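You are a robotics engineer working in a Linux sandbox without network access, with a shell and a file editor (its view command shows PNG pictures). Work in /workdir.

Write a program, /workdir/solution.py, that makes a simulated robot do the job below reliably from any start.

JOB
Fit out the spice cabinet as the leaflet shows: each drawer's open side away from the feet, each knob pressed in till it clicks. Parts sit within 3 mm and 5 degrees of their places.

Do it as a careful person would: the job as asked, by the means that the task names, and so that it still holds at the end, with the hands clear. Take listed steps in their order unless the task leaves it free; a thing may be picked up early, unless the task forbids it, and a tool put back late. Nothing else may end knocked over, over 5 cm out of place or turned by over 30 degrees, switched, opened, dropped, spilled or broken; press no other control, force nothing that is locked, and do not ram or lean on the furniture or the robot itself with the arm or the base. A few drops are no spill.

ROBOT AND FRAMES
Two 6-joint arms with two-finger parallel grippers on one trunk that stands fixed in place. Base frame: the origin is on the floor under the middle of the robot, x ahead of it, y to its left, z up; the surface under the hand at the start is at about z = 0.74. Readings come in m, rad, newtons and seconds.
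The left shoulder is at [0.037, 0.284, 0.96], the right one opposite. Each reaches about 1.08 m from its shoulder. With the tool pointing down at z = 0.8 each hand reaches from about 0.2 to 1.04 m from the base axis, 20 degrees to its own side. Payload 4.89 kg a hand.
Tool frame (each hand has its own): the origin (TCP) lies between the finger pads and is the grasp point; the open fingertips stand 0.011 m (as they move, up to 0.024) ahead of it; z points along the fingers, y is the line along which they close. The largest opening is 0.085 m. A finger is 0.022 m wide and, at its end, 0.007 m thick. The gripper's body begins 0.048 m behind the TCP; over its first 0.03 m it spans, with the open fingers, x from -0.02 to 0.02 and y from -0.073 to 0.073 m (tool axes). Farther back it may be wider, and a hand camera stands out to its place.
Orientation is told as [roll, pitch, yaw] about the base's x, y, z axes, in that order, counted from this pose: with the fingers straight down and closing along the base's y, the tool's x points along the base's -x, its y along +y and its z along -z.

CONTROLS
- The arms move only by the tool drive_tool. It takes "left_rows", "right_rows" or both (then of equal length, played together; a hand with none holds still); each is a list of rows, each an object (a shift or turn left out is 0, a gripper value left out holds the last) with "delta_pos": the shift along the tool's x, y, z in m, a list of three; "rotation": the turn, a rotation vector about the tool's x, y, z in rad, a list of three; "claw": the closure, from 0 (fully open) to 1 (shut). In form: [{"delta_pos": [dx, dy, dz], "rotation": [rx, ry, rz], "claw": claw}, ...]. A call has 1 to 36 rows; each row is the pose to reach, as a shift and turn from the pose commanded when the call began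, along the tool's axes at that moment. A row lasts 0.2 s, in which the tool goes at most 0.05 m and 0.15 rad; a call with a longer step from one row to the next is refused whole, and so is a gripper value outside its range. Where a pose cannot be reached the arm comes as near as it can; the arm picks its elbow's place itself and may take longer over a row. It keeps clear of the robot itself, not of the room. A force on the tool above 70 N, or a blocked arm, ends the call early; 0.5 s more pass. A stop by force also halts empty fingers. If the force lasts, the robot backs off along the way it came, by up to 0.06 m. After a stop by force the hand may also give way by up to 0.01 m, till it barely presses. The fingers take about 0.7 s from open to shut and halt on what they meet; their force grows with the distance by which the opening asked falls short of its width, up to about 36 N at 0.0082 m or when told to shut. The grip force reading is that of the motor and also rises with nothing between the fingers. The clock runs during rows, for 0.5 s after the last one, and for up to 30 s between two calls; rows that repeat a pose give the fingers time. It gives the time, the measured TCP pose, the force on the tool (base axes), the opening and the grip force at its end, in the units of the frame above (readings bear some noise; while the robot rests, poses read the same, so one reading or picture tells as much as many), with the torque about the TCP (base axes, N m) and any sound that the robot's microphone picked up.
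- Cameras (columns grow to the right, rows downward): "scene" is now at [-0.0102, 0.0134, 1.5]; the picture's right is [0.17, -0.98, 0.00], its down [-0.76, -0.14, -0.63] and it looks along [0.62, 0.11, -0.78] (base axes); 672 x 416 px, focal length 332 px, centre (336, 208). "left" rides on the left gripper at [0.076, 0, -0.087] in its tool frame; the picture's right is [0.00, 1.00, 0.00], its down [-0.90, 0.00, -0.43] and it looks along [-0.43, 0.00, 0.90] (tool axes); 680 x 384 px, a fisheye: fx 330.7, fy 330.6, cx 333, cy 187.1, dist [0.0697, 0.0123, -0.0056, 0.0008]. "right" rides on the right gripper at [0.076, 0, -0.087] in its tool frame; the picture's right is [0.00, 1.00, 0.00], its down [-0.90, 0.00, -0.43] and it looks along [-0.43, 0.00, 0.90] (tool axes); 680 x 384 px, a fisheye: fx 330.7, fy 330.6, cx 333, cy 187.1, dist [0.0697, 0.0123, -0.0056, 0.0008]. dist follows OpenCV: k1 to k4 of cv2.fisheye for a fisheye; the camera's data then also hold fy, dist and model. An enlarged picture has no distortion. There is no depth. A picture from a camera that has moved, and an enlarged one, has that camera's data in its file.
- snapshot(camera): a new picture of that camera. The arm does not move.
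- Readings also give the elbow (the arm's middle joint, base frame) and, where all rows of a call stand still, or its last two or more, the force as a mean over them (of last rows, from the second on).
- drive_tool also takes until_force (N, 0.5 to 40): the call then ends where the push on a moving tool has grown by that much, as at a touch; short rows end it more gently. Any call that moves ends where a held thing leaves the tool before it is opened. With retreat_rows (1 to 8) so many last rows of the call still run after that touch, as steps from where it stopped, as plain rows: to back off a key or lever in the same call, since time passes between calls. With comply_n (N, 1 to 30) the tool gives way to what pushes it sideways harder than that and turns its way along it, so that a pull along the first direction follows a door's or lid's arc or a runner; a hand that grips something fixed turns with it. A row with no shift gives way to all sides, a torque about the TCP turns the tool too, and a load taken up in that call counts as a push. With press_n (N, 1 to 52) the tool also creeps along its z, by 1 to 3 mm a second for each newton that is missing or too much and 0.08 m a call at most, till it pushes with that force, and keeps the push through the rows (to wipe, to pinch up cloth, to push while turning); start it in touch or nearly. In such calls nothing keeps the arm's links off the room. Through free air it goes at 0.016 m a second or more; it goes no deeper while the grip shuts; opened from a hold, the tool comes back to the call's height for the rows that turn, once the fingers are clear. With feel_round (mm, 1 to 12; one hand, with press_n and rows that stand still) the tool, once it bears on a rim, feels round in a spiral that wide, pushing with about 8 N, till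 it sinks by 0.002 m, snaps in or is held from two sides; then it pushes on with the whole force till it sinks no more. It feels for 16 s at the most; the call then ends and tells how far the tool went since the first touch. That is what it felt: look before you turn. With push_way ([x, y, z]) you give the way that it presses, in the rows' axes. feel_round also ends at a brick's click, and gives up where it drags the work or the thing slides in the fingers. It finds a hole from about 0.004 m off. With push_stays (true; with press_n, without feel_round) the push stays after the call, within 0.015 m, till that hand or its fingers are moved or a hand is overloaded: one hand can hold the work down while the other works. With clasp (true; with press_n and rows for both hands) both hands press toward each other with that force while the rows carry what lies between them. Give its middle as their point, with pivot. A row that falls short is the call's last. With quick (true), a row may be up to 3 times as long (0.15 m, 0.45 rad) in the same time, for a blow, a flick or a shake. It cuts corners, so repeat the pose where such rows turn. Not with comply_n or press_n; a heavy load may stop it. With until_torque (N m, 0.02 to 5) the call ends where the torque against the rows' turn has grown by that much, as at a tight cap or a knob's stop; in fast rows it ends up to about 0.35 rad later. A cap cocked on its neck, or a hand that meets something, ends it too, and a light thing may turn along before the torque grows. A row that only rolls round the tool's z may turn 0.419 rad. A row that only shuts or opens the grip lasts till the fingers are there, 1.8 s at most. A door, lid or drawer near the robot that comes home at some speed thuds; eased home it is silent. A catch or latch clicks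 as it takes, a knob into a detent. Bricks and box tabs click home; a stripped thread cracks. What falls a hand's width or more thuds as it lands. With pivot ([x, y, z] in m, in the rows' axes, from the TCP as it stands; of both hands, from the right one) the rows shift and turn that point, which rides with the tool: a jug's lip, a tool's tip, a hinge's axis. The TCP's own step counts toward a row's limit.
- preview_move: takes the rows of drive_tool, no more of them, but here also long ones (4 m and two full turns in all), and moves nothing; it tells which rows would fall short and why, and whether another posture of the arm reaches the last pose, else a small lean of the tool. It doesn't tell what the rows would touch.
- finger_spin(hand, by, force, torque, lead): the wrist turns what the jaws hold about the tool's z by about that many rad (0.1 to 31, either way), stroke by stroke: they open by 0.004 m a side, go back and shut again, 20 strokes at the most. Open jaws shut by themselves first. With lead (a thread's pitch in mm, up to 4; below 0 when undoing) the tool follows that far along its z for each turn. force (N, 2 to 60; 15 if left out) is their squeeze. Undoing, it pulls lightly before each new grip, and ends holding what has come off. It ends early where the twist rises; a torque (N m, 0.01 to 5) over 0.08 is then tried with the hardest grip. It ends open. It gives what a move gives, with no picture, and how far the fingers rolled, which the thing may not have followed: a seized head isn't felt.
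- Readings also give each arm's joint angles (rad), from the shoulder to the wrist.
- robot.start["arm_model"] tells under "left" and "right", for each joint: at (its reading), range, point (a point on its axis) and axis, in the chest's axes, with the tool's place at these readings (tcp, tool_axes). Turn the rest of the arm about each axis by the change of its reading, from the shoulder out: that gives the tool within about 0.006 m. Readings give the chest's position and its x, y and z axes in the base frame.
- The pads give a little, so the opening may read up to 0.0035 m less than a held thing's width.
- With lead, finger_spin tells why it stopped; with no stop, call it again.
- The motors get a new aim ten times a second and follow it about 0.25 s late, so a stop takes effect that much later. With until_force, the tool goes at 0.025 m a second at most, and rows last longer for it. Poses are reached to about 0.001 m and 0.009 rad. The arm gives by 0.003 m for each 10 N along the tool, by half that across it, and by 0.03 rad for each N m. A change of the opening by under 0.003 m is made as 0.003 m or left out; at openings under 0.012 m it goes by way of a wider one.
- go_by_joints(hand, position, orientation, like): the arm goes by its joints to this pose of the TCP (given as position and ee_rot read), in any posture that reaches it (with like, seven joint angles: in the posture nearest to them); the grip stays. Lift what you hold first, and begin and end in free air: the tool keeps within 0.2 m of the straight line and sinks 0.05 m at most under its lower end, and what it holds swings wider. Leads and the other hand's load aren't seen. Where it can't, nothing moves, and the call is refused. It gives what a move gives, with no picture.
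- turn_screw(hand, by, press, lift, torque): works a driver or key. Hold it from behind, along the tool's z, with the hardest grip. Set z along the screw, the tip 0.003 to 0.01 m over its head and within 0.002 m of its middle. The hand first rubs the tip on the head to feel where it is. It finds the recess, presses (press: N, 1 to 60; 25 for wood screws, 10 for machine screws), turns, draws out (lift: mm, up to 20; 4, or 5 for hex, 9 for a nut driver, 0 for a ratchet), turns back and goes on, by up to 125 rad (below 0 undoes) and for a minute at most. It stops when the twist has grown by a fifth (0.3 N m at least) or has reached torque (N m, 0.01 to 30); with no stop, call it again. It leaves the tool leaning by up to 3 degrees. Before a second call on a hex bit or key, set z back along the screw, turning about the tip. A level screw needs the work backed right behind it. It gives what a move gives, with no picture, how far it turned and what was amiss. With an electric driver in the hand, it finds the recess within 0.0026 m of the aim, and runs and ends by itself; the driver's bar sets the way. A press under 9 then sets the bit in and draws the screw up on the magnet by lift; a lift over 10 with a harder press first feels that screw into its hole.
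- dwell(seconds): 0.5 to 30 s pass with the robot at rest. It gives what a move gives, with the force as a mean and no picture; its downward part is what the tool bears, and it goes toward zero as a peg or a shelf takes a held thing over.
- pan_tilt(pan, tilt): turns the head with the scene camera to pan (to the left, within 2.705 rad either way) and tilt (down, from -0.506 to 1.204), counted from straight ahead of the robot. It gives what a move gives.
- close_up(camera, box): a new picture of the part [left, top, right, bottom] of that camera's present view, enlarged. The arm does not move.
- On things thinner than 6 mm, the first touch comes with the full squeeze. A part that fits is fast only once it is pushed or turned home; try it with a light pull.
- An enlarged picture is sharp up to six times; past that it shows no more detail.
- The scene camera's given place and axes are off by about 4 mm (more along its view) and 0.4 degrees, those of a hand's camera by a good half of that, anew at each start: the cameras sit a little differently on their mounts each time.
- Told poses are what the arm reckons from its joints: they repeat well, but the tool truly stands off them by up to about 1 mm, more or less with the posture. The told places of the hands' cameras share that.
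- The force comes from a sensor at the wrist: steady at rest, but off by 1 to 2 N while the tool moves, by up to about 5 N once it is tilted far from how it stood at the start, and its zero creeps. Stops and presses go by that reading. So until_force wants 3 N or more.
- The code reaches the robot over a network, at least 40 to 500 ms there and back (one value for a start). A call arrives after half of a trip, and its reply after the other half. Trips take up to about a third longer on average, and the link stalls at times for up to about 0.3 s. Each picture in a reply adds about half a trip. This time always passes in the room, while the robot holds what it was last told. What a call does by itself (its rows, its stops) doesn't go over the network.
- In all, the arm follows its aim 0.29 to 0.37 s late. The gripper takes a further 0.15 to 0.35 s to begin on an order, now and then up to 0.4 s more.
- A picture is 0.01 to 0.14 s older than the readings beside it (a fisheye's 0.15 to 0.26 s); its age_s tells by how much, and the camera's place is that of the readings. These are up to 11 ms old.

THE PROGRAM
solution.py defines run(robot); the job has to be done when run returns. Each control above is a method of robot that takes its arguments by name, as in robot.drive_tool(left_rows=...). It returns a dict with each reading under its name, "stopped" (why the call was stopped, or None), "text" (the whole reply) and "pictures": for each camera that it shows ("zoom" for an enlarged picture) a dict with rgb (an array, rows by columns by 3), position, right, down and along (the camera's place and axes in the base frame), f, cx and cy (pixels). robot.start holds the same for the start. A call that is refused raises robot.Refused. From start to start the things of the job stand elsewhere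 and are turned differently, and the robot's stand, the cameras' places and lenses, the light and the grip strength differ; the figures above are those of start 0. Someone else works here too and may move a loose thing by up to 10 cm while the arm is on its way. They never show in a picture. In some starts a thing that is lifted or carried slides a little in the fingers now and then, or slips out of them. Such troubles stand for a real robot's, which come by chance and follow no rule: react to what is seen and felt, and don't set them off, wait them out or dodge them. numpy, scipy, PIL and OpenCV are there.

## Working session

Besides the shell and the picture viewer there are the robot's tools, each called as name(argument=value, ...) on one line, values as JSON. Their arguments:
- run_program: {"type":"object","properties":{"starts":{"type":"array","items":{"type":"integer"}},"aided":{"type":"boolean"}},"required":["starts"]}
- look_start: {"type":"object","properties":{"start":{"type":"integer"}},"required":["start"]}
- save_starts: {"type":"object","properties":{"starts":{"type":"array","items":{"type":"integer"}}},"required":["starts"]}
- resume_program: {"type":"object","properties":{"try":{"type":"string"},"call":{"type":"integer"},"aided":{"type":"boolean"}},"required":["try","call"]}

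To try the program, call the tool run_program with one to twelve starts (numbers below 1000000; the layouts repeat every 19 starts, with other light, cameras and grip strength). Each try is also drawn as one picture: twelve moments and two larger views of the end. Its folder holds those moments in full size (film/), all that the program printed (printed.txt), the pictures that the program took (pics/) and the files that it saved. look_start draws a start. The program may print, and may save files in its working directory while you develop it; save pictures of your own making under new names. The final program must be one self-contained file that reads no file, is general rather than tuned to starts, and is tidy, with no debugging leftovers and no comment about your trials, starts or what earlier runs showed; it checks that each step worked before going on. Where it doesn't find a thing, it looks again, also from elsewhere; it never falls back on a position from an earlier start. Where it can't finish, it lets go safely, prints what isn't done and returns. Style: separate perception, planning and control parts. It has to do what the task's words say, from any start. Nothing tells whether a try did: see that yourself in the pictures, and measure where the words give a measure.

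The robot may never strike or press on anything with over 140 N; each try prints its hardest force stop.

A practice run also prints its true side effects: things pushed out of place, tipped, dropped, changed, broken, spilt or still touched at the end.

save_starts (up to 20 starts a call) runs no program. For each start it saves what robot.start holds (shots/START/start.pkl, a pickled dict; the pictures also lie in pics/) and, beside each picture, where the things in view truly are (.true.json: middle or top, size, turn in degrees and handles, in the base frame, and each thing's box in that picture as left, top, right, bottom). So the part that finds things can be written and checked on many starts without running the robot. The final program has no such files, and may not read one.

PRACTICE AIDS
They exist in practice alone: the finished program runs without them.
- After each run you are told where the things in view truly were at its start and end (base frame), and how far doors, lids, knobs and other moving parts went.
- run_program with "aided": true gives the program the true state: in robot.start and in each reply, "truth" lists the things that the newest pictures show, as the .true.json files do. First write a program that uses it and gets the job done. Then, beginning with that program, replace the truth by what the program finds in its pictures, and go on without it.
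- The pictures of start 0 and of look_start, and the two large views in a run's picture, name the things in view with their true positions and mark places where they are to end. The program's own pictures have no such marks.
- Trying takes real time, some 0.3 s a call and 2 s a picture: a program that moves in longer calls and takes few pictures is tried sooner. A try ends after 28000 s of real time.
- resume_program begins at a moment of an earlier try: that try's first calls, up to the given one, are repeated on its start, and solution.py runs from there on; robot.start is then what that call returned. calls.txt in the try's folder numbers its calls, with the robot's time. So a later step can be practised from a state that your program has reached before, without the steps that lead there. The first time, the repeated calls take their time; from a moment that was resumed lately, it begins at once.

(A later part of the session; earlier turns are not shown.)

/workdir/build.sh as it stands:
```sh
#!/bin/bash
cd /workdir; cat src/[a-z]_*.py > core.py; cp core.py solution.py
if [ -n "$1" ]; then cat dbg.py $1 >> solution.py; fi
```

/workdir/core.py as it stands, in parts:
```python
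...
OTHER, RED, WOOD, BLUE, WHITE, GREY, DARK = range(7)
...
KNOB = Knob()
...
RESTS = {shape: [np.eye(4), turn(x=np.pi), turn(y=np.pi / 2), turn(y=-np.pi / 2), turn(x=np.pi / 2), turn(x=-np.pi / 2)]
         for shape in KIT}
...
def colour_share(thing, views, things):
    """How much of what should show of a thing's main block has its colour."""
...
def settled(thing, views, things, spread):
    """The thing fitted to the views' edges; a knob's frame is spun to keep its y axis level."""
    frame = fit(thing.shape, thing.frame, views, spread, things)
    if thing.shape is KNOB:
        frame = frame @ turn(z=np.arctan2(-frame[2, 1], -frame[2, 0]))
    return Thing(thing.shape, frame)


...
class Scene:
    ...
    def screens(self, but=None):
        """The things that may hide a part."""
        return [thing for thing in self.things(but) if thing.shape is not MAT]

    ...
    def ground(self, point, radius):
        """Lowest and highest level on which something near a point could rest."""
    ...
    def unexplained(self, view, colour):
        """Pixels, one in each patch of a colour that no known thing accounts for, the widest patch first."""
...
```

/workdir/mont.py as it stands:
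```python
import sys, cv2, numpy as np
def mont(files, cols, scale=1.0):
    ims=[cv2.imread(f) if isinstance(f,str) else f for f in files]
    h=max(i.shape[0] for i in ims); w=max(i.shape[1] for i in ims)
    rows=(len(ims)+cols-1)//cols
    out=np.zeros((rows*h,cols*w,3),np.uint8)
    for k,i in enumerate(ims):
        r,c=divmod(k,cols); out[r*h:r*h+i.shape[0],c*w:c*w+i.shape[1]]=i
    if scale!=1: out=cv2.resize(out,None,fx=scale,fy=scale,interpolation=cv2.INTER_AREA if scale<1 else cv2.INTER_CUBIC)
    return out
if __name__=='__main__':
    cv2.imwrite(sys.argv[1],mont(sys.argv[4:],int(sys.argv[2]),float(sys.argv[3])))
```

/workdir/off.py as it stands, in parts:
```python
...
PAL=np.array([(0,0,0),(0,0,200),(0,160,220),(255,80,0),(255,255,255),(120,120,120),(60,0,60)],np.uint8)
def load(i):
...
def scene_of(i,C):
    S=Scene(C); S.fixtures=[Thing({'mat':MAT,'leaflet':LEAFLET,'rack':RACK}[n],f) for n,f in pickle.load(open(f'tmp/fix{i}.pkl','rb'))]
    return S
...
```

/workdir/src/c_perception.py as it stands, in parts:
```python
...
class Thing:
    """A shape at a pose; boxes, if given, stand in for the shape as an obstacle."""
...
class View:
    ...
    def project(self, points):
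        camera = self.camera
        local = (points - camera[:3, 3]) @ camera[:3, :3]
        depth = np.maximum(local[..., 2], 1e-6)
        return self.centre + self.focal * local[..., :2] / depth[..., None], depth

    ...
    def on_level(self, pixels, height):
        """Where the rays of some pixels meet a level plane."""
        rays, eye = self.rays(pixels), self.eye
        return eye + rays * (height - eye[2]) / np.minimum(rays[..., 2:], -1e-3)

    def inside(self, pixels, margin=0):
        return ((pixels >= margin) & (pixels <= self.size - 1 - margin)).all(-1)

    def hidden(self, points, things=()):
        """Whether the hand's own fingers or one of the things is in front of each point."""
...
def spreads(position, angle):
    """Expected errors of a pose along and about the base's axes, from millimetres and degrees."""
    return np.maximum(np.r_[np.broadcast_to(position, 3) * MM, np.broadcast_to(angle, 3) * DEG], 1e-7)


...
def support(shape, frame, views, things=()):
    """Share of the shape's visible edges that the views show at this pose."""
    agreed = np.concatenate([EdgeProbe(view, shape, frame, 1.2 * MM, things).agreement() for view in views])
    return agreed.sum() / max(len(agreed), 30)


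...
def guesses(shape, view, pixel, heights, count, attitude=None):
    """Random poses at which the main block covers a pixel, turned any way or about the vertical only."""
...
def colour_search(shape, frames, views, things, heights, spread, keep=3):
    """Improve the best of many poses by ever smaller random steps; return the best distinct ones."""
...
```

```bash
cd /workdir && cat src/d_scene.py
```

```text
# ---- Finding the fixed things ---------------------------------------------------------

MAT_LEVEL = TABLE_HEIGHT + MAT_THICKNESS


def blobs(mask, least_area):
    """Pixel lists of a mask's connected parts, the largest first."""
    count, index, stats, _ = cv2.connectedComponentsWithStats(mask.astype(np.uint8))
    order = [part for part in 1 + np.argsort(-stats[1:count, cv2.CC_STAT_AREA])
             if stats[part, cv2.CC_STAT_AREA] >= least_area]
    return [np.argwhere(index == part)[:, ::-1] for part in order]


def find_carcass(view):
    """The carcass's pose, from the large red patches of a picture of the table, or None."""
    found = []
    for pixels in blobs(view.labels == RED, 1000)[:3]:
        near = view.on_level(pixels.mean(0), MAT_LEVEL + CARCASS_DEPTH / 2)
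        frames = guesses(CARCASS, view, pixels.mean(0), (MAT_LEVEL, MAT_LEVEL), 300, np.eye(4))
        rough = colour_search(CARCASS, frames, [view], [], (MAT_LEVEL, MAT_LEVEL), spreads((12, 12, 0), (0, 0, 10)))[0][0]
        merits = [colour_merits(view, CARCASS, near, [])]
        for spin in CARCASS.spins:
            frame = fit(CARCASS, rough @ spin, [view], spreads((8, 8, 1), (0.3, 0.3, 3)))
            found.append((support(CARCASS, frame, [view]), colour_scores(CARCASS, frame[None], [view], merits)[0], frame))
        agreed, _, frame = max(found, key=lambda entry: entry[0] * entry[1])
        if agreed > 0.55:
            return frame
    return None


def find_slab(shape, view, frames):
    """The best of many poses for a board that is wood on a plain ground, or plain on wood; or None."""
    wood = cv2.blur((view.labels == WOOD).astype(np.float32), (5, 5)) * (1 if shape.colour == WOOD else -1)
    edges = shape.edges[::max(1, len(shape.edges) // 50)]
    reach = min(10 * MM, 0.3 * np.ptp(shape.corners[:, 0])) * unit((edges[:, 6:9] + edges[:, 9:12]) * [1, 1, 0])

    def scores(trials):
        total = 0
        for side in (-1, 1):
            pixels = view.project(apply(trials, edges[:, :3] + side * reach))[0]
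            column, row = np.moveaxis(np.clip(pixels, 0, view.size - 1).astype(int), -1, 0)
            total = total - side * wood[row, column].mean(1)
        return total

    for scale in (1, 0.6, 0.3, 0.15):
        frames = frames[np.argsort(-scores(frames))[:60]]
        steps = RANDOM.normal(size=(1200, 6)) * spreads((12, 20, 0), (0, 0, 3)) * scale
        frames = np.r_[frames, [nudged(frame, step) for frame, step in zip(itertools.cycle(frames), steps)]]
    merit = scores(frames)
    return frames[merit.argmax()] if merit.max() > 0.2 else None


def find_fixtures(carcass, wide, views):
    """The mat under the carcass, the leaflet behind it and the knobs' rack, as far as they are found."""
    found = []
    for shape, stand, low, high, tolerance in (
            (MAT, shift(z=MAT_THICKNESS), (-0.1, -0.25, -0.2), (0.1, 0.25, 0.2), spreads((3, 3, 0.3), (0.1, 0.1, 0.5))),
            (LEAFLET, LEAFLET_ON_STAND, (0.12, -0.4, -0.5), (0.5, 0.4, 0.5), spreads((5, 5, 1), (0.3, 0.5, 1.5))),
            (RACK, shift(z=MAT_THICKNESS + 10 * MM), (-0.2, -0.4, -0.2), (0.2, 0.4, 0.2),
             spreads((3, 5, 0.3), (0.1, 0.1, 1)))):
        x, y, angle = RANDOM.uniform(low, high, (15000, 3)).T
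        frames = np.tile(np.eye(4), (len(x), 1, 1))
        frames[:, :3, :3] = Rotation.from_rotvec(np.outer(angle, UP)).as_matrix()
        frames[:, :3, 3] = np.c_[x, y, np.full(len(x), -CARCASS_DEPTH - MAT_THICKNESS)]
        frame = find_slab(shape, wide, carcass.frame @ frames @ stand)
        if frame is not None:
            found.append(Thing(shape, fit(shape, frame, [wide] + views, tolerance, [carcass])))
    return found


# ---- Finding the parts ----------------------------------------------------------------

def covered(view, things, grown=0.0):
    """Mask of the pixels in which the things, grown by a length, appear."""
    mask = np.zeros(view.size[::-1], np.uint8)
    for thing in things:
        for low, high in thing.boxes:
            pixels, depth = view.project(apply(thing.frame, box_corners(np.array([low - grown, high + grown]))))
            if depth.min() > 0.01:
                cv2.fillConvexPoly(mask, cv2.convexHull(pixels.clip(-9000, 9000).astype(np.int32)), 1)
    return mask > 0


def share_seen(thing, view, things):
    """How much of a thing's near side is in a picture and not hidden."""
    points, normals = apply(thing.frame, thing.shape.points), thing.shape.normals @ thing.frame[:3, :3].T
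    weights = np.maximum((unit(view.eye - points) * normals).sum(1), 0) * thing.shape.areas
    return weights @ (view.inside(view.project(points)[0]) & ~view.hidden(points, things)) / weights.sum()


def colour_share(thing, views, things):
    """How much of what should show of a thing's main block has its colour."""
    shape, agreed, total = thing.shape, 0.0, 1e-9
    main = shape.colours == shape.colour
    points, normals = apply(thing.frame, shape.points[main]), shape.normals[main] @ thing.frame[:3, :3].T
    for view in views:
        pixels = view.project(points)[0]
        seen = view.inside(pixels) & ~view.hidden(points, things)
        if shape in DRAWERS:
            seen &= ~sight_blocked(apply(inverse(thing.frame), view.eye), shape.points[main], shape.boxes[1:] * 0.99)
        labels = view.labels[tuple(pixels[seen].round().astype(int).T[::-1])]
        weights = (np.maximum((unit(view.eye - points) * normals).sum(1), 0) * shape.areas[main])[seen]
        agreed += weights @ (labels == shape.colour)
        total += weights @ (labels != DARK)
    return agreed / total


def hollowness(thing, views, things):
    """How much darker than their rims the two long sides of a drawer look inside: open side first."""
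    half = thing.shape.boxes[1][1, 1]
    depths = np.linspace(-64, -20, 8) * MM
    rim = [(y, z) for y in (-half + 2 * MM, half - 2 * MM) for z in depths]
    inner = [(y, z) for y in (-half + 7 * MM, half - 7 * MM) for z in depths]
    results = []
    for side in (1, -1):
        rim_points, inner_points = (apply(thing.frame, [(side * 22.4 * MM, y, z) for y, z in part])
                                    for part in (rim, inner))
        drops = []
        for view in views:
            eye = apply(inverse(thing.frame), view.eye)
            (rim_pixels, depth), (inner_pixels, _) = view.project(rim_points), view.project(inner_points)
            seen = (view.inside(rim_pixels) & view.inside(inner_pixels) & ~view.hidden(rim_points, things)
                    & ~view.hidden(inner_points, things) & (depth / view.focal < 1.1 * MM)
                    & (side * unit(eye - thing.shape.middle - [side * 22.4 * MM, 0, 0])[0] > 0.25))
            bright, dark = (view.contrast[(*pixels[seen].round().astype(int).T[::-1], 0)]
                            for pixels in (rim_pixels, inner_pixels))
            drops += list(bright - dark)
        results.append(np.mean(drops) if len(drops) >= 6 else None)
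    return results


def edge_votes(thing, views, things):
    """Number of a thing's edge points that the views show, less the number that they lack."""
    return sum((2 * EdgeProbe(view, thing.shape, thing.frame, 1.2 * MM, things).agreement() - 1).sum() for view in views)


def settled(thing, views, things, spread):
    """The thing fitted to the views' edges; a knob's frame is spun to keep its y axis level."""
    frame = fit(thing.shape, thing.frame, views, spread, things)
    if thing.shape is KNOB:
        frame = frame @ turn(z=np.arctan2(-frame[2, 1], -frame[2, 0]))
    return Thing(thing.shape, frame)


def best_match(thing, views, things):
    """The thing as the kind of shelf, and turned the way, that its grooves bear out."""
    if thing.shape not in SHELVES:
        return thing
    return max((Thing(shape, thing.frame @ spin) for shape in SHELVES for spin in shape.spins),
               key=lambda match: edge_votes(match, views, things))


def plausibility(thing, views, things):
    """From 0 to 1: how well both the colours and the edges bear a thing out."""
    return colour_share(thing, views, things) * np.sqrt(support(thing.shape, thing.frame, views, things))


class Scene:
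    """Where the carcass, the things round it, the loose parts and the fitted parts are."""

    def __init__(self, carcass):
        self.carcass = Thing(CARCASS, carcass)
        self.fixtures, self.loose, self.fitted = [], [], []

    def things(self, but=None):
        return [thing for thing in [self.carcass] + self.fixtures + self.fitted + self.loose if thing is not but]

    def screens(self, but=None):
        """The things that may hide a part."""
        return [thing for thing in self.things(but) if thing.shape is not MAT]

    def missing(self):
        known = [thing.shape for thing in self.loose + self.fitted]
        both_shelves = sum(shape in SHELVES for shape in known) >= len(SHELVES)
        return [shape for shape, count in KIT.items() if known.count(shape) < count
                and not (shape in SHELVES and both_shelves)]

    def ground(self, point, radius):
        """Lowest and highest level on which something near a point could rest."""
        around = point + np.array([(x, y, 0) for x in (-1, 0, 1) for y in (-1, 0, 1)]) * radius
        levels = np.full(len(around), TABLE_HEIGHT)
        for thing in [self.carcass] + self.fixtures + self.fitted:
            for corners in thing.boxes if thing.shape is not LEAFLET else ():
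                local = apply(inverse(thing.frame), around)[:, :2]
                under = ((local >= corners[0, :2]) & (local <= corners[1, :2])).all(1)
                levels[under] = np.maximum(levels[under], apply(thing.frame, corners[1])[2])
        return levels.min(), levels.max()

    def unexplained(self, view, colour):
        """Pixels, one in each patch of a colour that no known thing accounts for, the widest patch first."""
        known = [thing for thing in self.things() if thing.shape.colour == colour]
        known += [Thing(LEAFLET, thing.frame, thing.boxes + [[0.04, 0, 0], [0, 0, 0]])
                  for thing in self.fixtures if thing.shape is LEAFLET]
        mask = (view.labels == colour) & ~covered(view, known, 3 * MM)
        depth = cv2.distanceTransform(np.pad(mask, 1).astype(np.uint8), cv2.DIST_L2, 3)[1:-1, 1:-1]
        seeds = []
        for pixels in blobs(mask, 30):
            widths = depth[pixels[:, 1], pixels[:, 0]]
            core = pixels[widths > 0.8 * widths.max()]
            seed = core[np.argmin(np.linalg.norm(core - core.mean(0), axis=1))]
            point = view.on_level(seed, MAT_LEVEL + 0.02)
            size = np.linalg.norm(point - view.eye) / view.focal
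            slim, least = (4.5, 130) if colour == WHITE else (2, 200)
            if (widths.max() * size > slim * MM and len(pixels) * size ** 2 > least * MM ** 2
                    and (colour != WHITE or widths.max() * size < 16 * MM)
                    and 0.2 < point[0] < 1.05 and abs(point[1]) < 0.75 and not view.hidden(point[None])[0]):
                seeds.append((widths.max(), seed))
        return [seed for _, seed in sorted(seeds, key=lambda entry: -entry[0])]

    def identify(self, view, pixel, shapes, views):
        """The part, of one of the shapes, that best accounts for a pixel; or None."""
        near = view.on_level(pixel, MAT_LEVEL + 0.02)
        things = self.screens()
        best, best_merit = None, 0
        for usual in (True, False):
            for shape in shapes:
                heights = self.ground(near, min(shape.radius, 0.03))
                frames = guesses(shape, view, pixel, heights, 400 if usual else 2000, RESTS[shape][0] if usual else None)
                seeing = [other for other in views if other is view
                          or other.inside(other.project(apply(frames, shape.boxes[:1].mean(1)).mean((0, 1)))[0], 10)]
                size = 0.25 * min(shape.radius, 0.03) / MM
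                spread = spreads(size, (0, 0, 15) if usual else 15)
                for frame, score in colour_search(shape, frames, seeing, things, heights, spread, 1 if usual else 3):
                    if score > 0.6 * best_merit:
                        thing = settled(Thing(shape, frame), seeing, things, spreads(1.5, 3 if shape is KNOB else 1.5))
                        thing = best_match(thing, seeing, things)
                        belief = plausibility(thing, seeing, things)
                        if belief > (0.78 if shape is KNOB else 0.68) and score * belief ** 2 > best_merit:
                            best, best_merit, sure = thing, score * belief ** 2, belief > 0.88
            if best is not None and sure:
                break
        return best

    def update(self, views):
        """Check the loose parts that the views show, and look for the missing ones."""
        for thing in list(self.loose):
            others = self.screens(thing)
            seeing = [view for view in views if share_seen(thing, view, others) > 0.6]
            if seeing and plausibility(thing, seeing, others) < 0.75:
                moved = settled(thing, seeing, others, spreads(3, 3))
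                if colour_share(moved, seeing, others) > 0.7:
                    thing.frame = moved.frame
                else:
                    self.loose.remove(thing)
        for colour, view in itertools.product((BLUE, RED, WHITE), views):
            tried = []
            while len(tried) < 12:
                shapes = [shape for shape in self.missing() if shape.colour == colour]
                seeds = [seed for seed in self.unexplained(view, colour)
                         if all(np.abs(seed - other).max() > 12 for other in tried)] if shapes else []
                if not seeds:
                    break
                tried.append(seeds[0])
                thing = self.identify(view, seeds[0], shapes, views)
                if thing is not None and all(other.distance(thing.middle) > 0 for other in self.loose + self.fitted):
                    self.loose.append(thing)
```

```bash
cd /workdir && cat src/e_kinematics.py src/f_planning.py src/g_control.py
```

```text
# ======================================================================================
# Planning
# ======================================================================================

class Linkage:
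    """Inverse kinematics of one arm, with the elbow up; the right arm mirrors the left."""

    ROOT = np.array([0.06, 0.42, 0.0])
    UPPER_ARM, FOREARM, SIDESTEP, WRIST, HAND = 0.425, 0.392, 0.134, 0.1, 0.242

    def __init__(self, hand, start):
        self.mirror = np.diag([1.0, 1.0 if hand == "left" else -1.0, 1.0, 1.0])
        self.chest = pose(start["chest position"], np.array(start["chest axes"]).T)
        self.limits = np.delete(np.array(start["arm_model"][hand]["range"]), 2, axis=0)

    def solve(self, tools):
        """Joint angles for stacked tool poses, and the places of the elbow and the wrist's joints."""
        local = self.mirror @ inverse(self.chest) @ tools
        across, along = local[:, :3, 0], local[:, :3, 2]
        centre = local[:, :3, 3] - self.HAND * along - self.ROOT
        bearing = np.arctan2(centre[:, 1], centre[:, 0]) + np.arcsin(
            self.SIDESTEP / np.maximum(np.hypot(centre[:, 0], centre[:, 1]), self.SIDESTEP))
        ahead = np.c_[np.cos(bearing), np.sin(bearing), 0 * bearing]
        outward = np.cross(UP, ahead)
        link = unit(np.cross(along, outward))
        wrist = centre - self.WRIST * link
        far, high = (wrist * ahead).sum(1), wrist[:, 2]
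        bend = np.arccos(np.clip((far ** 2 + high ** 2 - self.UPPER_ARM ** 2 - self.FOREARM ** 2)
                                 / (2 * self.UPPER_ARM * self.FOREARM), -1, 1))
        lean = np.arctan2(far, high) - np.arctan2(self.FOREARM * np.sin(bend),
                                                  self.UPPER_ARM + self.FOREARM * np.cos(bend))
        angles = np.c_[-bearing, lean, bend, lean + bend + np.arctan2(link[:, 2], (link * ahead).sum(1)),
                       np.arccos(np.clip(-(along * outward).sum(1), -1, 1)),
                       np.arctan2((np.cross(link, across) * along).sum(1), -(link * across).sum(1))]
        elbow = self.UPPER_ARM * (ahead * np.sin(lean)[:, None] + UP * np.cos(lean)[:, None])
        joints = np.stack([elbow, wrist + self.SIDESTEP * outward, wrist, centre], axis=1)
        return angles, apply(self.chest @ self.mirror, joints + self.ROOT)

    def slack(self, angles):
        """How far each posture is from a joint's end, the stretched arm or the wrist's dead point."""
        ends = np.minimum(angles - self.limits[:, 0], self.limits[:, 1] - angles).min(1)
        return np.minimum.reduce([ends, angles[:, 2] - 0.3, np.pi / 2 - 0.35 - np.abs(angles[:, 4] - np.pi / 2)])

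    def line(self, start, goal, stride=0.04, swing_stride=0.13):
        """Poses after `start` on a straight line to `goal`, with the wrist rolling within its range."""
        first, last = self.solve(np.array([start, goal]))[0][:, 5]
        lean = swing(start[:3, 2], goal[:3, 2]) if start[:3, 2] @ goal[:3, 2] < 1 - 1e-12 else np.zeros(3)
        count = max(1, int(np.ceil(difference(start, goal)[0] / stride)))
        while True:
            shares = np.arange(1, count + 1)[:, None] / count
            tools = np.tile(start, (count, 1, 1))
            tools[:, :3, 3] += shares * (goal[:3, 3] - start[:3, 3])
            tools[:, :3, :3] = Rotation.from_rotvec(shares * lean).as_matrix() @ start[:3, :3]
            surplus = self.solve(tools)[0][:, 5:] - (first + shares * (last - first))
            tools[:, :3, :3] = tools[:, :3, :3] @ Rotation.from_rotvec(surplus * self.mirror[1, 1] * UP).as_matrix()
            axes = Rotation.from_matrix(np.r_[[start], tools][:, :3, :3])
            longest = (axes[1:] * axes[:-1].inv()).magnitude().max()
            if longest <= swing_stride or count > 200:
                return tools
            count = int(count * longest / swing_stride) + 1


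# ---- Keeping clear --------------------------------------------------------------------

FAR = 0.04
MARGIN = 1.5 * MM
STEEPEST = 62 * DEG


def room_left(centres, radii, things):
    """Least distance of each set of spheres from the things; the ground may come three times as near."""
    radii = np.broadcast_to(radii, centres.shape[:2])
    least = np.minimum(FAR, 3 * (centres[..., 2] - radii - TABLE_HEIGHT))
    for thing in things:
        corners = apply(thing.frame, box_corners(np.array([thing.boxes.min((0, 1)), thing.boxes.max((0, 1))])))
        near = centres[..., 2] - radii < corners[:, 2].max() + FAR
        for axis in (1, 0):
            near &= np.abs(centres[..., axis] - corners[:, axis].mean()) - radii < np.ptp(corners[:, axis]) / 2 + FAR
        distance = (thing.distance(centres[near]) - radii[near]) * (3 if thing.shape is MAT else 1)
        least[near] = np.minimum(least[near], distance)
    return least.min(1)


def clearance(linkage, tools, gap, things, load=None):
    """How far the hand, the arm and a load (a thing in the tool's frame) keep from the things."""
    angles, joints = linkage.solve(tools)
    spheres = hand_spheres(gap)
    between = np.array([(0.4, 0.6, 0, 0), (0.2, 0.8, 0, 0), (0, 1, 0, 0), (0, 0.5, 0.5, 0), (0, 0, 1, 0), (0, 0, 0, 1)])
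    points, radii = spheres[:, :3], spheres[:, 3] + 2 * MM * (1 - spheres[:, 4])
    if load is not None:
        surface = apply(load.frame, np.r_[load.shape.corners, load.shape.points[::3]])
        points, radii = np.r_[points, surface], np.r_[radii, np.zeros(len(surface))]
    least = room_left(np.concatenate([apply(tools, points), between @ joints], axis=1),
                      np.r_[radii, np.full(len(between), 0.072)], things)
    return np.where(linkage.slack(angles) > 0.04, least, -1.0)


def awkwardness(linkage, tools):
    """A cost that grows as a posture nears the arm's limits."""
    return np.maximum(0, 0.35 - linkage.slack(linkage.solve(tools)[0])) * 4


def plan_route(linkage, start, goal, gap, things, load=None):
    """Poses along the lowest clear way from start to goal, or None."""
    ends = clearance(linkage, np.array([start, goal]), gap, things, load)
    best, best_shortfall = None, 4 * MM
    top = max(start[2, 3], goal[2, 3])
    for rise, retreat in ((None, 0), (0, 0), (0.025, 0), (0.05, 0), (0.08, 0), (0.12, 0), (0.05, 0.08), (0.17, 0),
                          (0.12, 0.12), (0.25, 0.05), (0.05, 0.2)):
        stops = [start, goal]
        if rise is not None:
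            stops[1:1] = [shift(-retreat * (end[0, 3] > 0.3 + retreat), 0, top + rise - end[2, 3]) @ end for end in stops]
        legs = [(first, last) for first, last in zip(stops, stops[1:]) if max(difference(first, last)) > 1e-6]
        if not legs:
            return [goal]
        dense = np.concatenate([linkage.line(first, last, 0.01, 0.06) for first, last in legs])
        away = [np.linalg.norm(dense[:, :3, 3] - end[:3, 3], axis=1) for end in (start, goal)]
        wanted = np.minimum(0.016, np.minimum(ends[0] + 0.3 * away[0], max(ends[1], 0) + 0.3 * away[1]) - MM)
        shortfall = (wanted - clearance(linkage, dense, gap, things, load)).max()
        if shortfall < best_shortfall:
            best, best_shortfall = legs, shortfall
        if shortfall <= 0:
            break
    if best is None:
        return None
    stride = 0.045 if load is None else 0.03
    return [tool for first, last in best for tool in (*linkage.line(first, last, stride), last)]


def plan_look(linkage, start, target, distance, things, toward=UP, spin=None):
    """Tool pose that aims the hand's camera at a point from about the given direction, or None."""
    tools, costs = [], []
    for lean, bearing in [(0, 0)] + list(itertools.product((0.25, 0.5), np.arange(0, 2 * np.pi, np.pi / 3))):
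        for farther, angle in itertools.product((0, 0.05), np.arange(-np.pi, np.pi, np.pi / 12)):
            camera = (frame_along(target, toward) @ turn(lean * np.cos(bearing), lean * np.sin(bearing))
                      @ shift(z=distance + farther) @ turn(z=angle - np.pi / 2) @ POINTING_DOWN)
            tools.append(camera @ inverse(CAMERA_ON_TOOL))
            costs.append(8 * lean + 20 * farther + (0 if spin is None else 3 * abs(np.angle(np.exp(1j * (angle - spin))))))
    tools = np.array(tools)
    turning = Rotation.from_matrix(tools[:, :3, :3] @ start[:3, :3].T).magnitude()
    costs = costs + 0.4 * turning + awkwardness(linkage, tools) - 2 * -tools[:, 2, 2]
    usable = (clearance(linkage, tools, FULL_OPENING, things) > 0.02) & (-tools[:, 2, 2] > np.cos(STEEPEST))
    return tools[usable][np.argmin(costs[usable])] if usable.any() else None


# ======================================================================================
# Control
# ======================================================================================

class Mishap(Exception):
    """A step did not work out."""


class Arm:
    """One arm with its hand and camera; its poses are shifted to agree with the other arm's."""

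    ROWS = 18

    def __init__(self, robot, hand):
        self.robot, self.hand = robot, hand
        self.linkage = Linkage(hand, robot.start)
        self.mount = Mount()
        self.offset = np.eye(4)
        self.reply = robot.start

    @property
    def tool(self):
        axes = Rotation.from_euler("xyz", self.reply[self.hand + "_ee_rot"]).as_matrix() @ POINTING_DOWN[:3, :3]
        return self.offset @ pose(self.reply[self.hand + "_position"], axes)

    @property
    def gap(self):
        return self.reply[self.hand + "_finger_gap"]

    @property
    def force(self):
        return np.array(self.reply.get(self.hand + "_mean force", self.reply[self.hand + "_ft_force"]))

    def drive(self, tools, gap=None, **options):
        """Play one row for each pose; return whether the arm got through without a stop."""
        for first in range(0, len(tools), self.ROWS):
            rows, previous = [], np.eye(4)
            for step in inverse(self.tool) @ np.array(tools[first:first + self.ROWS]):
                far, wide = difference(previous, step)
                count = int(max(far / 0.048, wide / 0.145)) + 1
                between = inverse(previous) @ step
                for share in np.arange(1, count + 1) / count:
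                    row = previous @ pose(share * between[:3, 3]) @ turn(*share * rotation_vector(between))
                    rows.append({"delta_pos": row[:3, 3].tolist(), "rotation": rotation_vector(row).tolist()})
                previous = step
            if gap is not None:
                rows[0]["claw"] = float(np.interp(gap, (0, 0.009, 0.0343, 0.0593, FULL_OPENING), (1, 0.9, 0.6, 0.3, 0)))
            self.reply = self.robot.drive_tool(**{self.hand + "_rows": rows[:36]}, **options)
            if self.reply["stopped"]:
                return False
        return True

    def travel(self, goal, things, load=None, gap=None):
        """Go to a pose by a clear way."""
        route = plan_route(self.linkage, self.tool, goal, max(self.gap, gap or 0), things, load)
        if route is None:
            raise Mishap(f"the {self.hand} arm has no clear way")
        if not self.drive(route, gap):
            raise Mishap(f"the {self.hand} arm was stopped: {self.reply['stopped']}")
        far, wide = difference(self.tool, goal)
        if far > 6 * MM or wide > 3 * DEG:
            raise Mishap(f"the {self.hand} arm fell short")

    def picture(self, target, width):
        """An enlarged picture that shows a field of the given width round a point."""
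        lens = self.robot.start["pictures"][self.hand]
        local = apply(inverse(self.tool @ CAMERA_ON_TOOL), target)
        aside = np.arctan2(np.hypot(*local[:2]), local[2])
        centre = (lens["cx"], lens["cy"]) + unit(local[:2]) * lens["f"] * aside * (1 + lens["dist"][0] * aside ** 2)
        half = np.clip(lens["f"] * np.arctan(width / 2 / np.linalg.norm(local)), 45, 185)
        size = np.array(lens["rgb"].shape[1::-1])
        centre = np.clip(centre, half, size - half)
        reply = self.robot.close_up(camera=self.hand, box=[int(round(v)) for v in (*centre - half, *centre + half)])
        view = View(reply["pictures"]["zoom"], self.mount, inverse(self.offset) @ self.tool, self.gap)
        view.correction = self.offset
        return view

    def look(self, target, distance, width, things, toward=UP, spin=None):
        """Go where the camera sees a point from a distance, and take a picture."""
        goal = plan_look(self.linkage, self.tool, target, distance, things, toward, spin)
        if goal is None:
            raise Mishap(f"the {self.hand} camera can't get there")
        self.travel(goal, things, gap=FULL_OPENING)
        return self.picture(target, width)

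    @property
    def rest(self):
        return shift(0.36, 0.58 * self.linkage.mirror[1, 1], 1.12) @ POINTING_DOWN


class Head:
    """The scene camera."""

    def __init__(self, robot):
        self.robot, self.mount = robot, Mount()
        self.view = View(robot.start["pictures"]["scene"], self.mount)

    def face(self, target):
        sight = target - self.view.eye
        self.robot.pan_tilt(pan=float(np.arctan2(sight[1], sight[0])),
                            tilt=float(min(1.2, np.arctan2(-sight[2], np.hypot(*sight[:2])))))
        self.view = View(self.robot.snapshot(camera="scene")["pictures"]["scene"], self.mount)
        return self.view

    def picture(self, target, width):
        """An enlarged picture that shows a field of the given width round a point."""
        centre, depth = self.view.project(target)
        half = self.view.size / 2 * np.clip(self.view.focal * width / depth / self.view.size[0], 1 / 6, 1)
        centre = np.clip(centre, half, self.view.size - half)
        reply = self.robot.close_up(camera="scene", box=[int(round(v)) for v in (*centre - half, *centre + half)])
        return View(reply["pictures"]["zoom"], self.mount)
```

```bash
cd /workdir && cat dbg.py x4.py off.py t_cal.py t_det.py; cat x3.py
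```

```text
def P(T): return np.round(T[:3,3]*1000,2)
def down(p,yaw=0): return pose(p)@turn(z=yaw*DEG)@POINTING_DOWN
def go(a,T,stride=0.04,gap=None,hold=0,**o):
    ok=a.drive(list(a.linkage.line(a.tool,T,stride))+[T]*hold,gap,**o)
    return ok
def err(a,T): return np.round((a.tool[:3,3]-T[:3,3])*1000,2),np.round(rotation_vector(a.tool@inverse(T))*1000,1)
def rep(tag,a,T=None):
    r=a.reply
    print(tag,'t',round(r['time_s'],1),P(a.tool),'gap',round(a.gap*1000,1),'gf',r[a.hand+'_finger_force'],'F',np.round(a.force,1),'Tq',np.round(r[a.hand+'_ft_torque'],2),r['stopped'],*(err(a,T) if T is not None else ()),{k:v for k,v in r.items() if 'sound' in k or 'heard' in k})
def exact(a,T):
    for i in range(4):
        go(a,T,hold=1); e=err(a,T)
        if np.abs(e[0]).max()<0.12 and np.abs(e[1]).max()<1: break
    return i
def raw(a,d=(0,0,0),r=(0,0,0),n=1,hold=0,**o):
    rows=[{'delta_pos':list(np.array(d,float)*MM*k/n),'rotation':list(np.array(r,float)*MM*k/n)} for k in range(1,n+1)]
    rows+=[rows[-1]]*hold
    a.reply=a.robot.drive_tool(**{a.hand+'_rows':rows},**o)
def rep(tag,a,T=None):
    r=a.reply
    print(tag,'t%.0f'%r['time_s'],np.round(a.tool[:3,3]*1000,1),'g%.1f'%(a.gap*1000),'F',np.round(a.force,1),'T',np.round(r[a.hand+'_ft_torque'],2),(r['stopped'] or '')[:18],*(err(a,T) if T is not None else ()),*[l for l in r['text'].split('\n') if 'click' in l or 'thud' in l or 'sound' in l or 'heard' in l])
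import pickle
def run(robot):
    arms={h:Arm(robot,h) for h in HANDS}; head=Head(robot); log=[]; truth=list(robot.start['truth'])
    orig=robot.close_up
    class Rec:
        def __getattr__(s,n): return getattr(robot,n)
        def close_up(s,**k):
            r=orig(**k); s.last=r['pictures']['zoom']
            for t in r.get('truth',[]):
                if not any(u['name']==t['name'] and np.abs(np.subtract(u['centre'],t['centre'])).max()<0.005 for u in truth): truth.append(t)
            return r
    rec=Rec()
    for a in list(arms.values())+[head]: a.robot=rec
    def keep(tag,h,v): log.append(dict(tag=tag,hand=h,pic=rec.last,tool=v.tool,gap=v.gap))
    for a in arms.values():
        a.drive(list(a.linkage.line(a.tool,shift(z=max(0,1.1-a.tool[2,3]))@a.tool))); a.travel(a.rest,[])
    head.face(np.array([0.6,0.03,0.78]))
    v=head.picture(np.array([0.6,0.03,0.78]),1.4); keep('table','scene',v)
    C=find_carcass(v); 
    v=head.picture(C[:3,3]+[0.05,0,0],1.05); keep('mat','scene',v)
    v=head.picture(C[:3,3],0.4); keep('carcass','scene',v)
    leaf=Thing(LEAFLET,shift(C[0,3]+0.24,C[1,3]-0.04,0.74)@turn(y=-68*DEG)@shift(0.1485))
    things=[Thing(CARCASS,C),leaf,Thing(MAT,shift(0.6,0,0.83),np.array([box((-400,400),(-600,600),(-100,0))]))]
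    for h,a in arms.items():
        side=1 if h=='left' else -1
        def over(x,y):
            keep('over',h,a.look(apply(C,[x,y*side,-0.076]),0.42,0.5,things))
        over(-0.08,0.29); over(0.13,0.29)
        for spin,lean,d in ((-90,0.45,0.3),(0,0.45,0.34),(90,0.45,0.3),(150,0,0.24)):
            tw=apply(turn(z=spin*side*DEG)@turn(y=-lean),UP)
            keep('cal',h,a.look(C[:3,3],d,0.33,things,tw,spin*side*DEG))
        over(0.14*side,0)
        a.travel(a.rest,things)
    pickle.dump(dict(log=log,truth=truth,start={k:v for k,v in robot.start.items() if k!='pictures'}),open('log.pkl','wb'))
from core import *
import pickle,time,glob,os
from mont import mont
STARTS=[1,2,3,4,5,6,7,9,10,12,14,16,0]
PAL=np.array([(0,0,0),(0,0,200),(0,160,220),(255,80,0),(255,255,255),(120,120,120),(60,0,60)],np.uint8)
def load(i):
    d=pickle.load(open(f'runs/01{1 if i else 0}_start{i}/log.pkl','rb'))
    M={h:Mount() for h in ('left','right','scene')}
    V=[]
    for l in d['log']:
        v=View(l['pic'],M[l['hand']],l['tool'],l['gap']); v.tag=l['tag']; v.hand=l['hand']; V.append(v)
    sh=np.array([t for t in d['truth'] if t['name']=='one-groove shelf'][0]['centre']); C0=np.array([sh[0]-0.045,sh[1]+0.275,0.825])
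    f=f'tmp/cal{i}.pkl'; C=None
    if os.path.exists(f):
        c=pickle.load(open(f,'rb')); C=c['C']
        for h in M: M[h].error,M[h].grey,_,M[h].level=c[h]
        for v in V: v.correction=c[v.hand][2]
    return V,M,d['truth'],C0,C,d['start']
def draw(v,things,img=None,col=(0,255,0)):
    img=v.rgb[:,:,::-1].copy() if img is None else img
    for t in things:
        p=apply(t.frame,t.shape.outline(apply(inverse(t.frame),v.eye))[0])
        px,d=v.project(p)
        for x,y in px[v.inside(px)&~v.hidden(p)]: img[int(y+.5),int(x+.5)]=col; img[min(int(y+1.5),len(img)-1),int(x+.5)]=col
    return img
def scene_of(i,C):
    S=Scene(C); S.fixtures=[Thing({'mat':MAT,'leaflet':LEAFLET,'rack':RACK}[n],f) for n,f in pickle.load(open(f'tmp/fix{i}.pkl','rb'))]
    return S
def compare(S,tr,O):
    out=[]; left=list(S.loose)
    for x in tr:
        key=x['name'].replace('spice ','').replace('peg ','')
        c=np.array(x['centre'])
        cand=[t for t in left if np.linalg.norm(t.middle-c)<0.02]
        if not cand: out.append(f'MISSING {key} {c} tilt {x["tilt"]}'); continue
        t=min(cand,key=lambda t:np.linalg.norm(t.middle-c)); left.remove(t)
        e=(t.middle-c)*1000; o=S.screens(t); vs=[v for v in O if share_seen(t,v,o)>0.3]
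        dy=(heading(t.frame)/DEG-x['yaw'])%180-90; tl=tilt(t.frame)/DEG
        if t.shape is not KNOB and 'drawer' not in key: tl=min(tl,180-tl)
        p=plausibility(t,vs,o) if vs else 0
        if key!=t.shape.name or np.abs(e).max()>2.6 or abs(tl-x['tilt'])>(8 if t.shape is KNOB else 3) or (x['tilt']==0 and t.shape is not KNOB and abs(dy)>2) or p<0.72:
            out.append(f'{key}->{t.shape.name} e{np.round(e,1)} tilt {tl:.0f}/{x["tilt"]} dyaw {dy:.0f} p{p:.2f}')
    for t in left:
        o=S.screens(t); out.append(f'extra {t.shape.name} {np.round(t.middle,3)} tilt {tilt(t.frame)/DEG:.0f} p{plausibility(t,O,o):.2f}')
    return out
from off import *
for i in STARTS:
    if os.path.exists(f'tmp/cal{i}.pkl'): os.remove(f'tmp/cal{i}.pkl')
    V,M,tr,C0,_,_=load(i); t=time.time()
    C=find_carcass(V[0]); out={}; s=''
    Cs={}
    for h in HANDS:
        Vs=[v for v in V if v.hand==h and v.tag=='cal']
        c=fit(CARCASS,C,Vs[:1],spreads((10,10,2),(0.2,0.2,1)))
        Vs+=[v for v in V if v.hand==h and v.tag=='over'][-1:]
        c=calibrate(Vs,shift(*c[:3,3])@turn(z=heading(c)),spreads(10,(0.05,0.05,2)),spreads(3,0.25)); Cs[h]=c
        learn_grey(Vs[-1],c)
        s+=f' {h} {np.round((c[:3,3]-C0)*1000,1)} yaw {heading(c)*1000:.1f} sup {support(CARCASS,c,Vs):.2f} grey {np.round(M[h].grey,2)}'
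    C=shift(*(Cs['left'][:3,3]+Cs['right'][:3,3])/2)@turn(z=(heading(Cs['left'])+heading(Cs['right']))/2)
    for h in HANDS: out[h]=(M[h].error,M[h].grey,shift(*(C[:3,3]-Cs[h][:3,3])),M[h].level)
    Vs=[V[2],V[1]]
    calibrate(Vs,C,spreads(0.1,0.02),spreads(5,0.4)); learn_grey(V[1],C)
    out['scene']=(M['scene'].error,M['scene'].grey,np.eye(4),M['scene'].level); out['C']=C
    pickle.dump(out,open(f'tmp/cal{i}.pkl','wb'))
    print(i,s,'scene %.2f'%support(CARCASS,C,Vs),round(time.time()-t,1))
from off import *
import sys
for i in ([int(a) for a in sys.argv[1:]] or STARTS):
    V,M,tr,C0,C,_=load(i); t=time.time()
    S=scene_of(i,C); O=[v for v in V if v.tag=='over']
    S.update(O)
    print(i,len(S.loose),'%.0fs'%(time.time()-t),' | '.join(compare(S,tr,O)),flush=True)
    cv2.imwrite(f'tmp/det{i}.png',mont([draw(v,S.loose) for v in O],3,0.68))
    cv2.imwrite(f'tmp/lab{i}.png',mont([PAL[v.labels] for v in O],3,0.68))
    pickle.dump([(t.shape.name,t.frame) for t in S.loose],open(f'tmp/loose{i}.pkl','wb'))
def run(robot):
    R=Arm(robot,'right'); L=Arm(robot,'left')
    tr=robot.start['truth']
    get=lambda n:[t for t in tr if t['name']==n]
    sh=np.array(get('one-groove shelf')[0]['centre']); C=np.array([sh[0]-0.045,sh[1]+0.275,0.825])
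    go(L,down((0.4,0.55,1.1)))
    off=np.array([-0.001,-0.0003,-0.0002])
    def pick(p,deep=0):
        go(R,down(p+off+[0,0,0.035+0.024+0.03],90),gap=0.03)
        go(R,down(p+off+[0,0,0.035-deep],90),0.015); R.drive([R.tool],0); rep('shut',R); z=R.tool[2,3]-0.749
        go(R,down(p+off+[0,0,0.035+0.1],90),0.02)
        return z
    h=pick(sh)
    G=C+off+[-0.028,0,h]
    go(R,down(G+[0,0,0.02],90),0.03)
    for dx,dy,yaw in ((1.2,1.2,.4),(-1.2,-1.0,-.4),(0,-1.5,0),(1.5,0,0),(0,0,.6),(-1,1.5,.3)):
        go(R,down(G+[dx*MM,dy*MM,0.003],90+yaw),hold=2); rep('over %s %s %s'%(dx,dy,yaw),R)
        go(R,down(G+[dx*MM,dy*MM,-0.0025],90+yaw),0.002,hold=2); rep('  press',R)
        for a,b in ((1.5,0),(1.5,1.2),(1.5,-1.2),(2.2,2.2),(2.2,-2.2)):
            path=[(0,b),(a/2,b),(a,b),(a/2,b),(0,b),(-a/2,b),(-a,b),(-a/2,b),(0,b),(0,0),(0,0),(0,0)]
            R.reply=robot.drive_tool(right_rows=[{'delta_pos':[v*MM,u*MM,0]} for u,v in path]); rep('  scrub %s %s'%(a,b),R)
            if R.force[2]<-0.2 and abs(R.reply['right_ft_torque'][0])<0.15: break
    go(R,down(G+[0,0,-0.06],90),0.004,until_force=10); rep('deep',R)
    go(R,down(G+[0,0,-0.074],90),0.002,until_force=8); rep('seat',R)
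    R.drive([R.tool],0.022); go(R,shift(z=0.1)@R.tool)
    h=pick(sh+[0.06,0,0])
    G=C+off+[0.028,0.008,h]
    go(R,down(G+[0,0,0.02],90),0.03); go(R,down(G+[0,0,0.002],90),hold=2)
    for s in [1.17]*12+[-1.17]*10:
        raw(R,(0,0,s),hold=2); rep('step',R)
    go(R,shift(z=0.03)@R.tool)
```

```bash
cd /workdir && export OMP_NUM_THREADS=1 && ./build.sh && cat > t_k.py <<'EOF'
from off import *
import sys
i=int(sys.argv[1])
V,M,tr,C0,C,_=load(i)
O=[v for v in V if v.tag=='over']
tiles=[]
for x in tr:
    if 'knob' in x['name']:
        c=np.array(x['centre'])
        for v in O:
            px,d=v.project(c)
            if v.inside(px,30) and not v.hidden(c[None])[0]:
                a,b=px.astype(int)
                crop=v.rgb[b-30:b+30,a-30:a+30,::-1]; lab=PAL[v.labels][b-30:b+30,a-30:a+30]
                tiles.append(cv2.resize(np.vstack([crop,lab]),None,fx=2,fy=2,interpolation=cv2.INTER_NEAREST))
cv2.imwrite('tmp/k.png',mont(tiles[:22],11,1))
print(V[3].size, [ (h,M[h].grey,M[h].level) for h in M])
EOF
python t_k.py 1
```

```text
[680 680] [('left', array([-0.10536051,  0.05427766], dtype=float32), 87.5), ('right', array([0.        , 0.11663723], dtype=float32), 111.0), ('scene', array([-0.0837698 ,  0.05959225], dtype=float32), 102.0)]
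```

View /workdir/tmp/k.png

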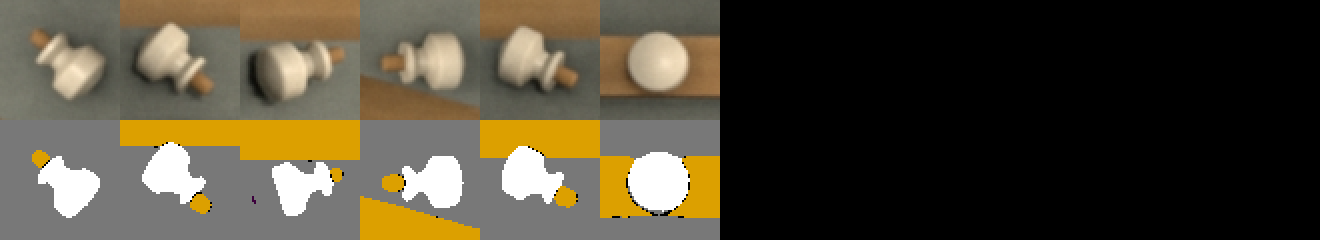

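```bash
cd /workdir && export OMP_NUM_THREADS=1 && cat > t_k2.py <<'EOF'
from off import *
import sys
for i in map(int,sys.argv[1:]):
    V,M,tr,C0,C,_=load(i)
    O=[v for v in V if v.tag=='over']
    S=scene_of(i,C)
    ks=[np.array(x['centre']) for x in tr if 'knob' in x['name']]
    for n,v in enumerate(O):
        for seed in S.unexplained(v,WHITE):
            near=v.on_level(seed,0.76); d=min(np.linalg.norm(near-k) for k in ks)
            things=S.screens(); h=S.ground(near,KNOB.radius)
            t=time.time()
            fr=guesses(KNOB,v,seed,h,400,RESTS[KNOB][0])
            r=colour_search(KNOB,fr,[v],things,h,spreads(4,(0,0,15)),1)[0]
            th=settled(Thing(KNOB,r[0]),[v],things,spreads(1.5,3))
            print(i,n,seed,'d%.0f'%(d*1000),'score %.0f'%(r[1]*1e6),'col %.2f sup %.2f'%(colour_share(th,[v],things),support(KNOB,th.frame,[v],things)),'e',np.round(min((th.middle-k for k in ks),key=np.linalg.norm)*1000,1),'%.1fs'%(time.time()-t))
EOF
python t_k2.py 1 2 3
```

```text
1 0 [ 16 254] d10 score 310 col 0.77 sup 0.55 e [ -1.9 -15.3   1.7] 0.2s
1 2 [566 656] d9 score 242 col 0.67 sup 0.82 e [-11.3  -2.9  -0.5] 0.2s
1 3 [265 291] d7 score 292 col 0.92 sup 0.40 e [-0.4 -6.4 -6.4] 0.2s
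1 3 [308 231] d7 score 258 col 0.84 sup 0.97 e [ 0.3 -0.4 -4.9] 0.2s
1 3 [369 235] d7 score 265 col 0.82 sup 1.00 e [-0.5  0.1 -8.6] 0.2s
1 3 [113 351] d125 score 212 col 0.71 sup 0.70 e [  52.6 -121.2  -14.6] 0.2s
1 3 [588 237] d4 score 226 col 0.63 sup 0.32 e [-7.  -2.2 -8.8] 0.2s
1 4 [113  73] d126 score 130 col 0.57 sup 0.44 e [  43.8 -116.3  -16. ] 0.2s
1 4 [269   6] d9 score 220 col 0.85 sup 0.20 e [-9.3 -4.6 -4.9] 0.2s
1 5 [468 401] d8 score 271 col 0.80 sup 0.97 e [ 0.  -0.2 -0.8] 0.2s
1 5 [670 462] d7 score 297 col 0.66 sup 0.38 e [-11.4 -10.1  -8.6] 0.2s
1 5 [276 331] d6 score 246 col 0.79 sup 0.92 e [1.1 0.1 0.5] 0.2s
2 3 [299 219] d6 score 263 col 0.84 sup 0.93 e [ 0.2  0.5 -4.6] 0.2s
2 3 [517 224] d11 score 252 col 0.72 sup 0.87 e [-0.8  4.5 -9.5] 0.2s
2 3 [379 244] d5 score 225 col 0.72 sup 0.94 e [1.7 0.7 0.8] 0.2s
2 3 [185 547] d272 score 187 col 0.61 sup 0.58 e [252.8 -95.7  -9.6] 0.2s
2 3 [567 235] d5 score 180 col 0.61 sup 0.91 e [ 1.6  1.2 -0.3] 0.2s
2 4 [187 269] d268 score 245 col 0.83 sup 1.00 e [246.  -88.7  -5.3] 0.2s
2 5 [494 640] d10 score 287 col 0.88 sup 0.67 e [ 5.7 -4.5  9.2] 0.2s
2 5 [407 530] d7 score 313 col 0.86 sup 0.96 e [-0.  -0.3 -1.8] 0.2s
2 5 [392 480] d7 score 268 col 0.86 sup 0.98 e [ 0.1  0.2 -0.2] 0.2s
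2 5 [313 315] d7 score 243 col 0.81 sup 0.89 e [ 0.5  0.5 -0.2] 0.2s
3 2 [571  43] d207 score 254 col 0.70 sup 0.41 e [ 164.3 -134.6   -9.8] 0.2s
3 2 [592 302] d9 score 184 col 0.61 sup 0.85 e [ 3.3  0.2 -0.3] 0.2s
3 3 [283 313] d6 score 253 col 0.79 sup 0.90 e [ 1.2  2.8 10.6] 0.2s
3 3 [277 242] d6 score 246 col 0.81 sup 0.96 e [1.2 1.4 5.1] 0.2s
3 3 [545 248] d11 score 223 col 0.61 sup 0.91 e [-0.   1.7 -0.8] 0.2s
3 3 [536 324] d10 score 216 col 0.65 sup 0.82 e [ 1.1 -0.9  2. ] 0.2s
3 3 [523 479] d9 score 156 col 0.81 sup 0.60 e [10.9  5.8 -0.4] 0.2s
3 3 [349 672] d204 score 178 col 0.46 sup 0.33 e [ 154.7 -140.5  -11.7] 0.2s
3 4 [ 45 243] d7 score 223 col 0.68 sup 0.83 e [ 7.6  2.8 12.1] 0.2s
3 4 [393 365] d206 score 212 col 0.69 sup 0.92 e [ 152.4 -129.7   -9.3] 0.2s
3 4 [310 113] d5 score 200 col 0.60 sup 0.93 e [ 0.7  0.8 -0.3] 0.2s
3 4 [181  28] d12 score 200 col 0.61 sup 0.87 e [1.8 0.  1.9] 0.2s
3 5 [423 503] d8 score 305 col 0.87 sup 0.93 e [-0.1  2.4  4.8] 0.2s
3 5 [495 475] d5 score 228 col 0.68 sup 0.64 e [ 0.9 -0.8  1.1] 0.2s
3 5 [634 403] d10 score 198 col 0.54 sup 0.57 e [ 6.   4.6 -0.5] 0.2s
```

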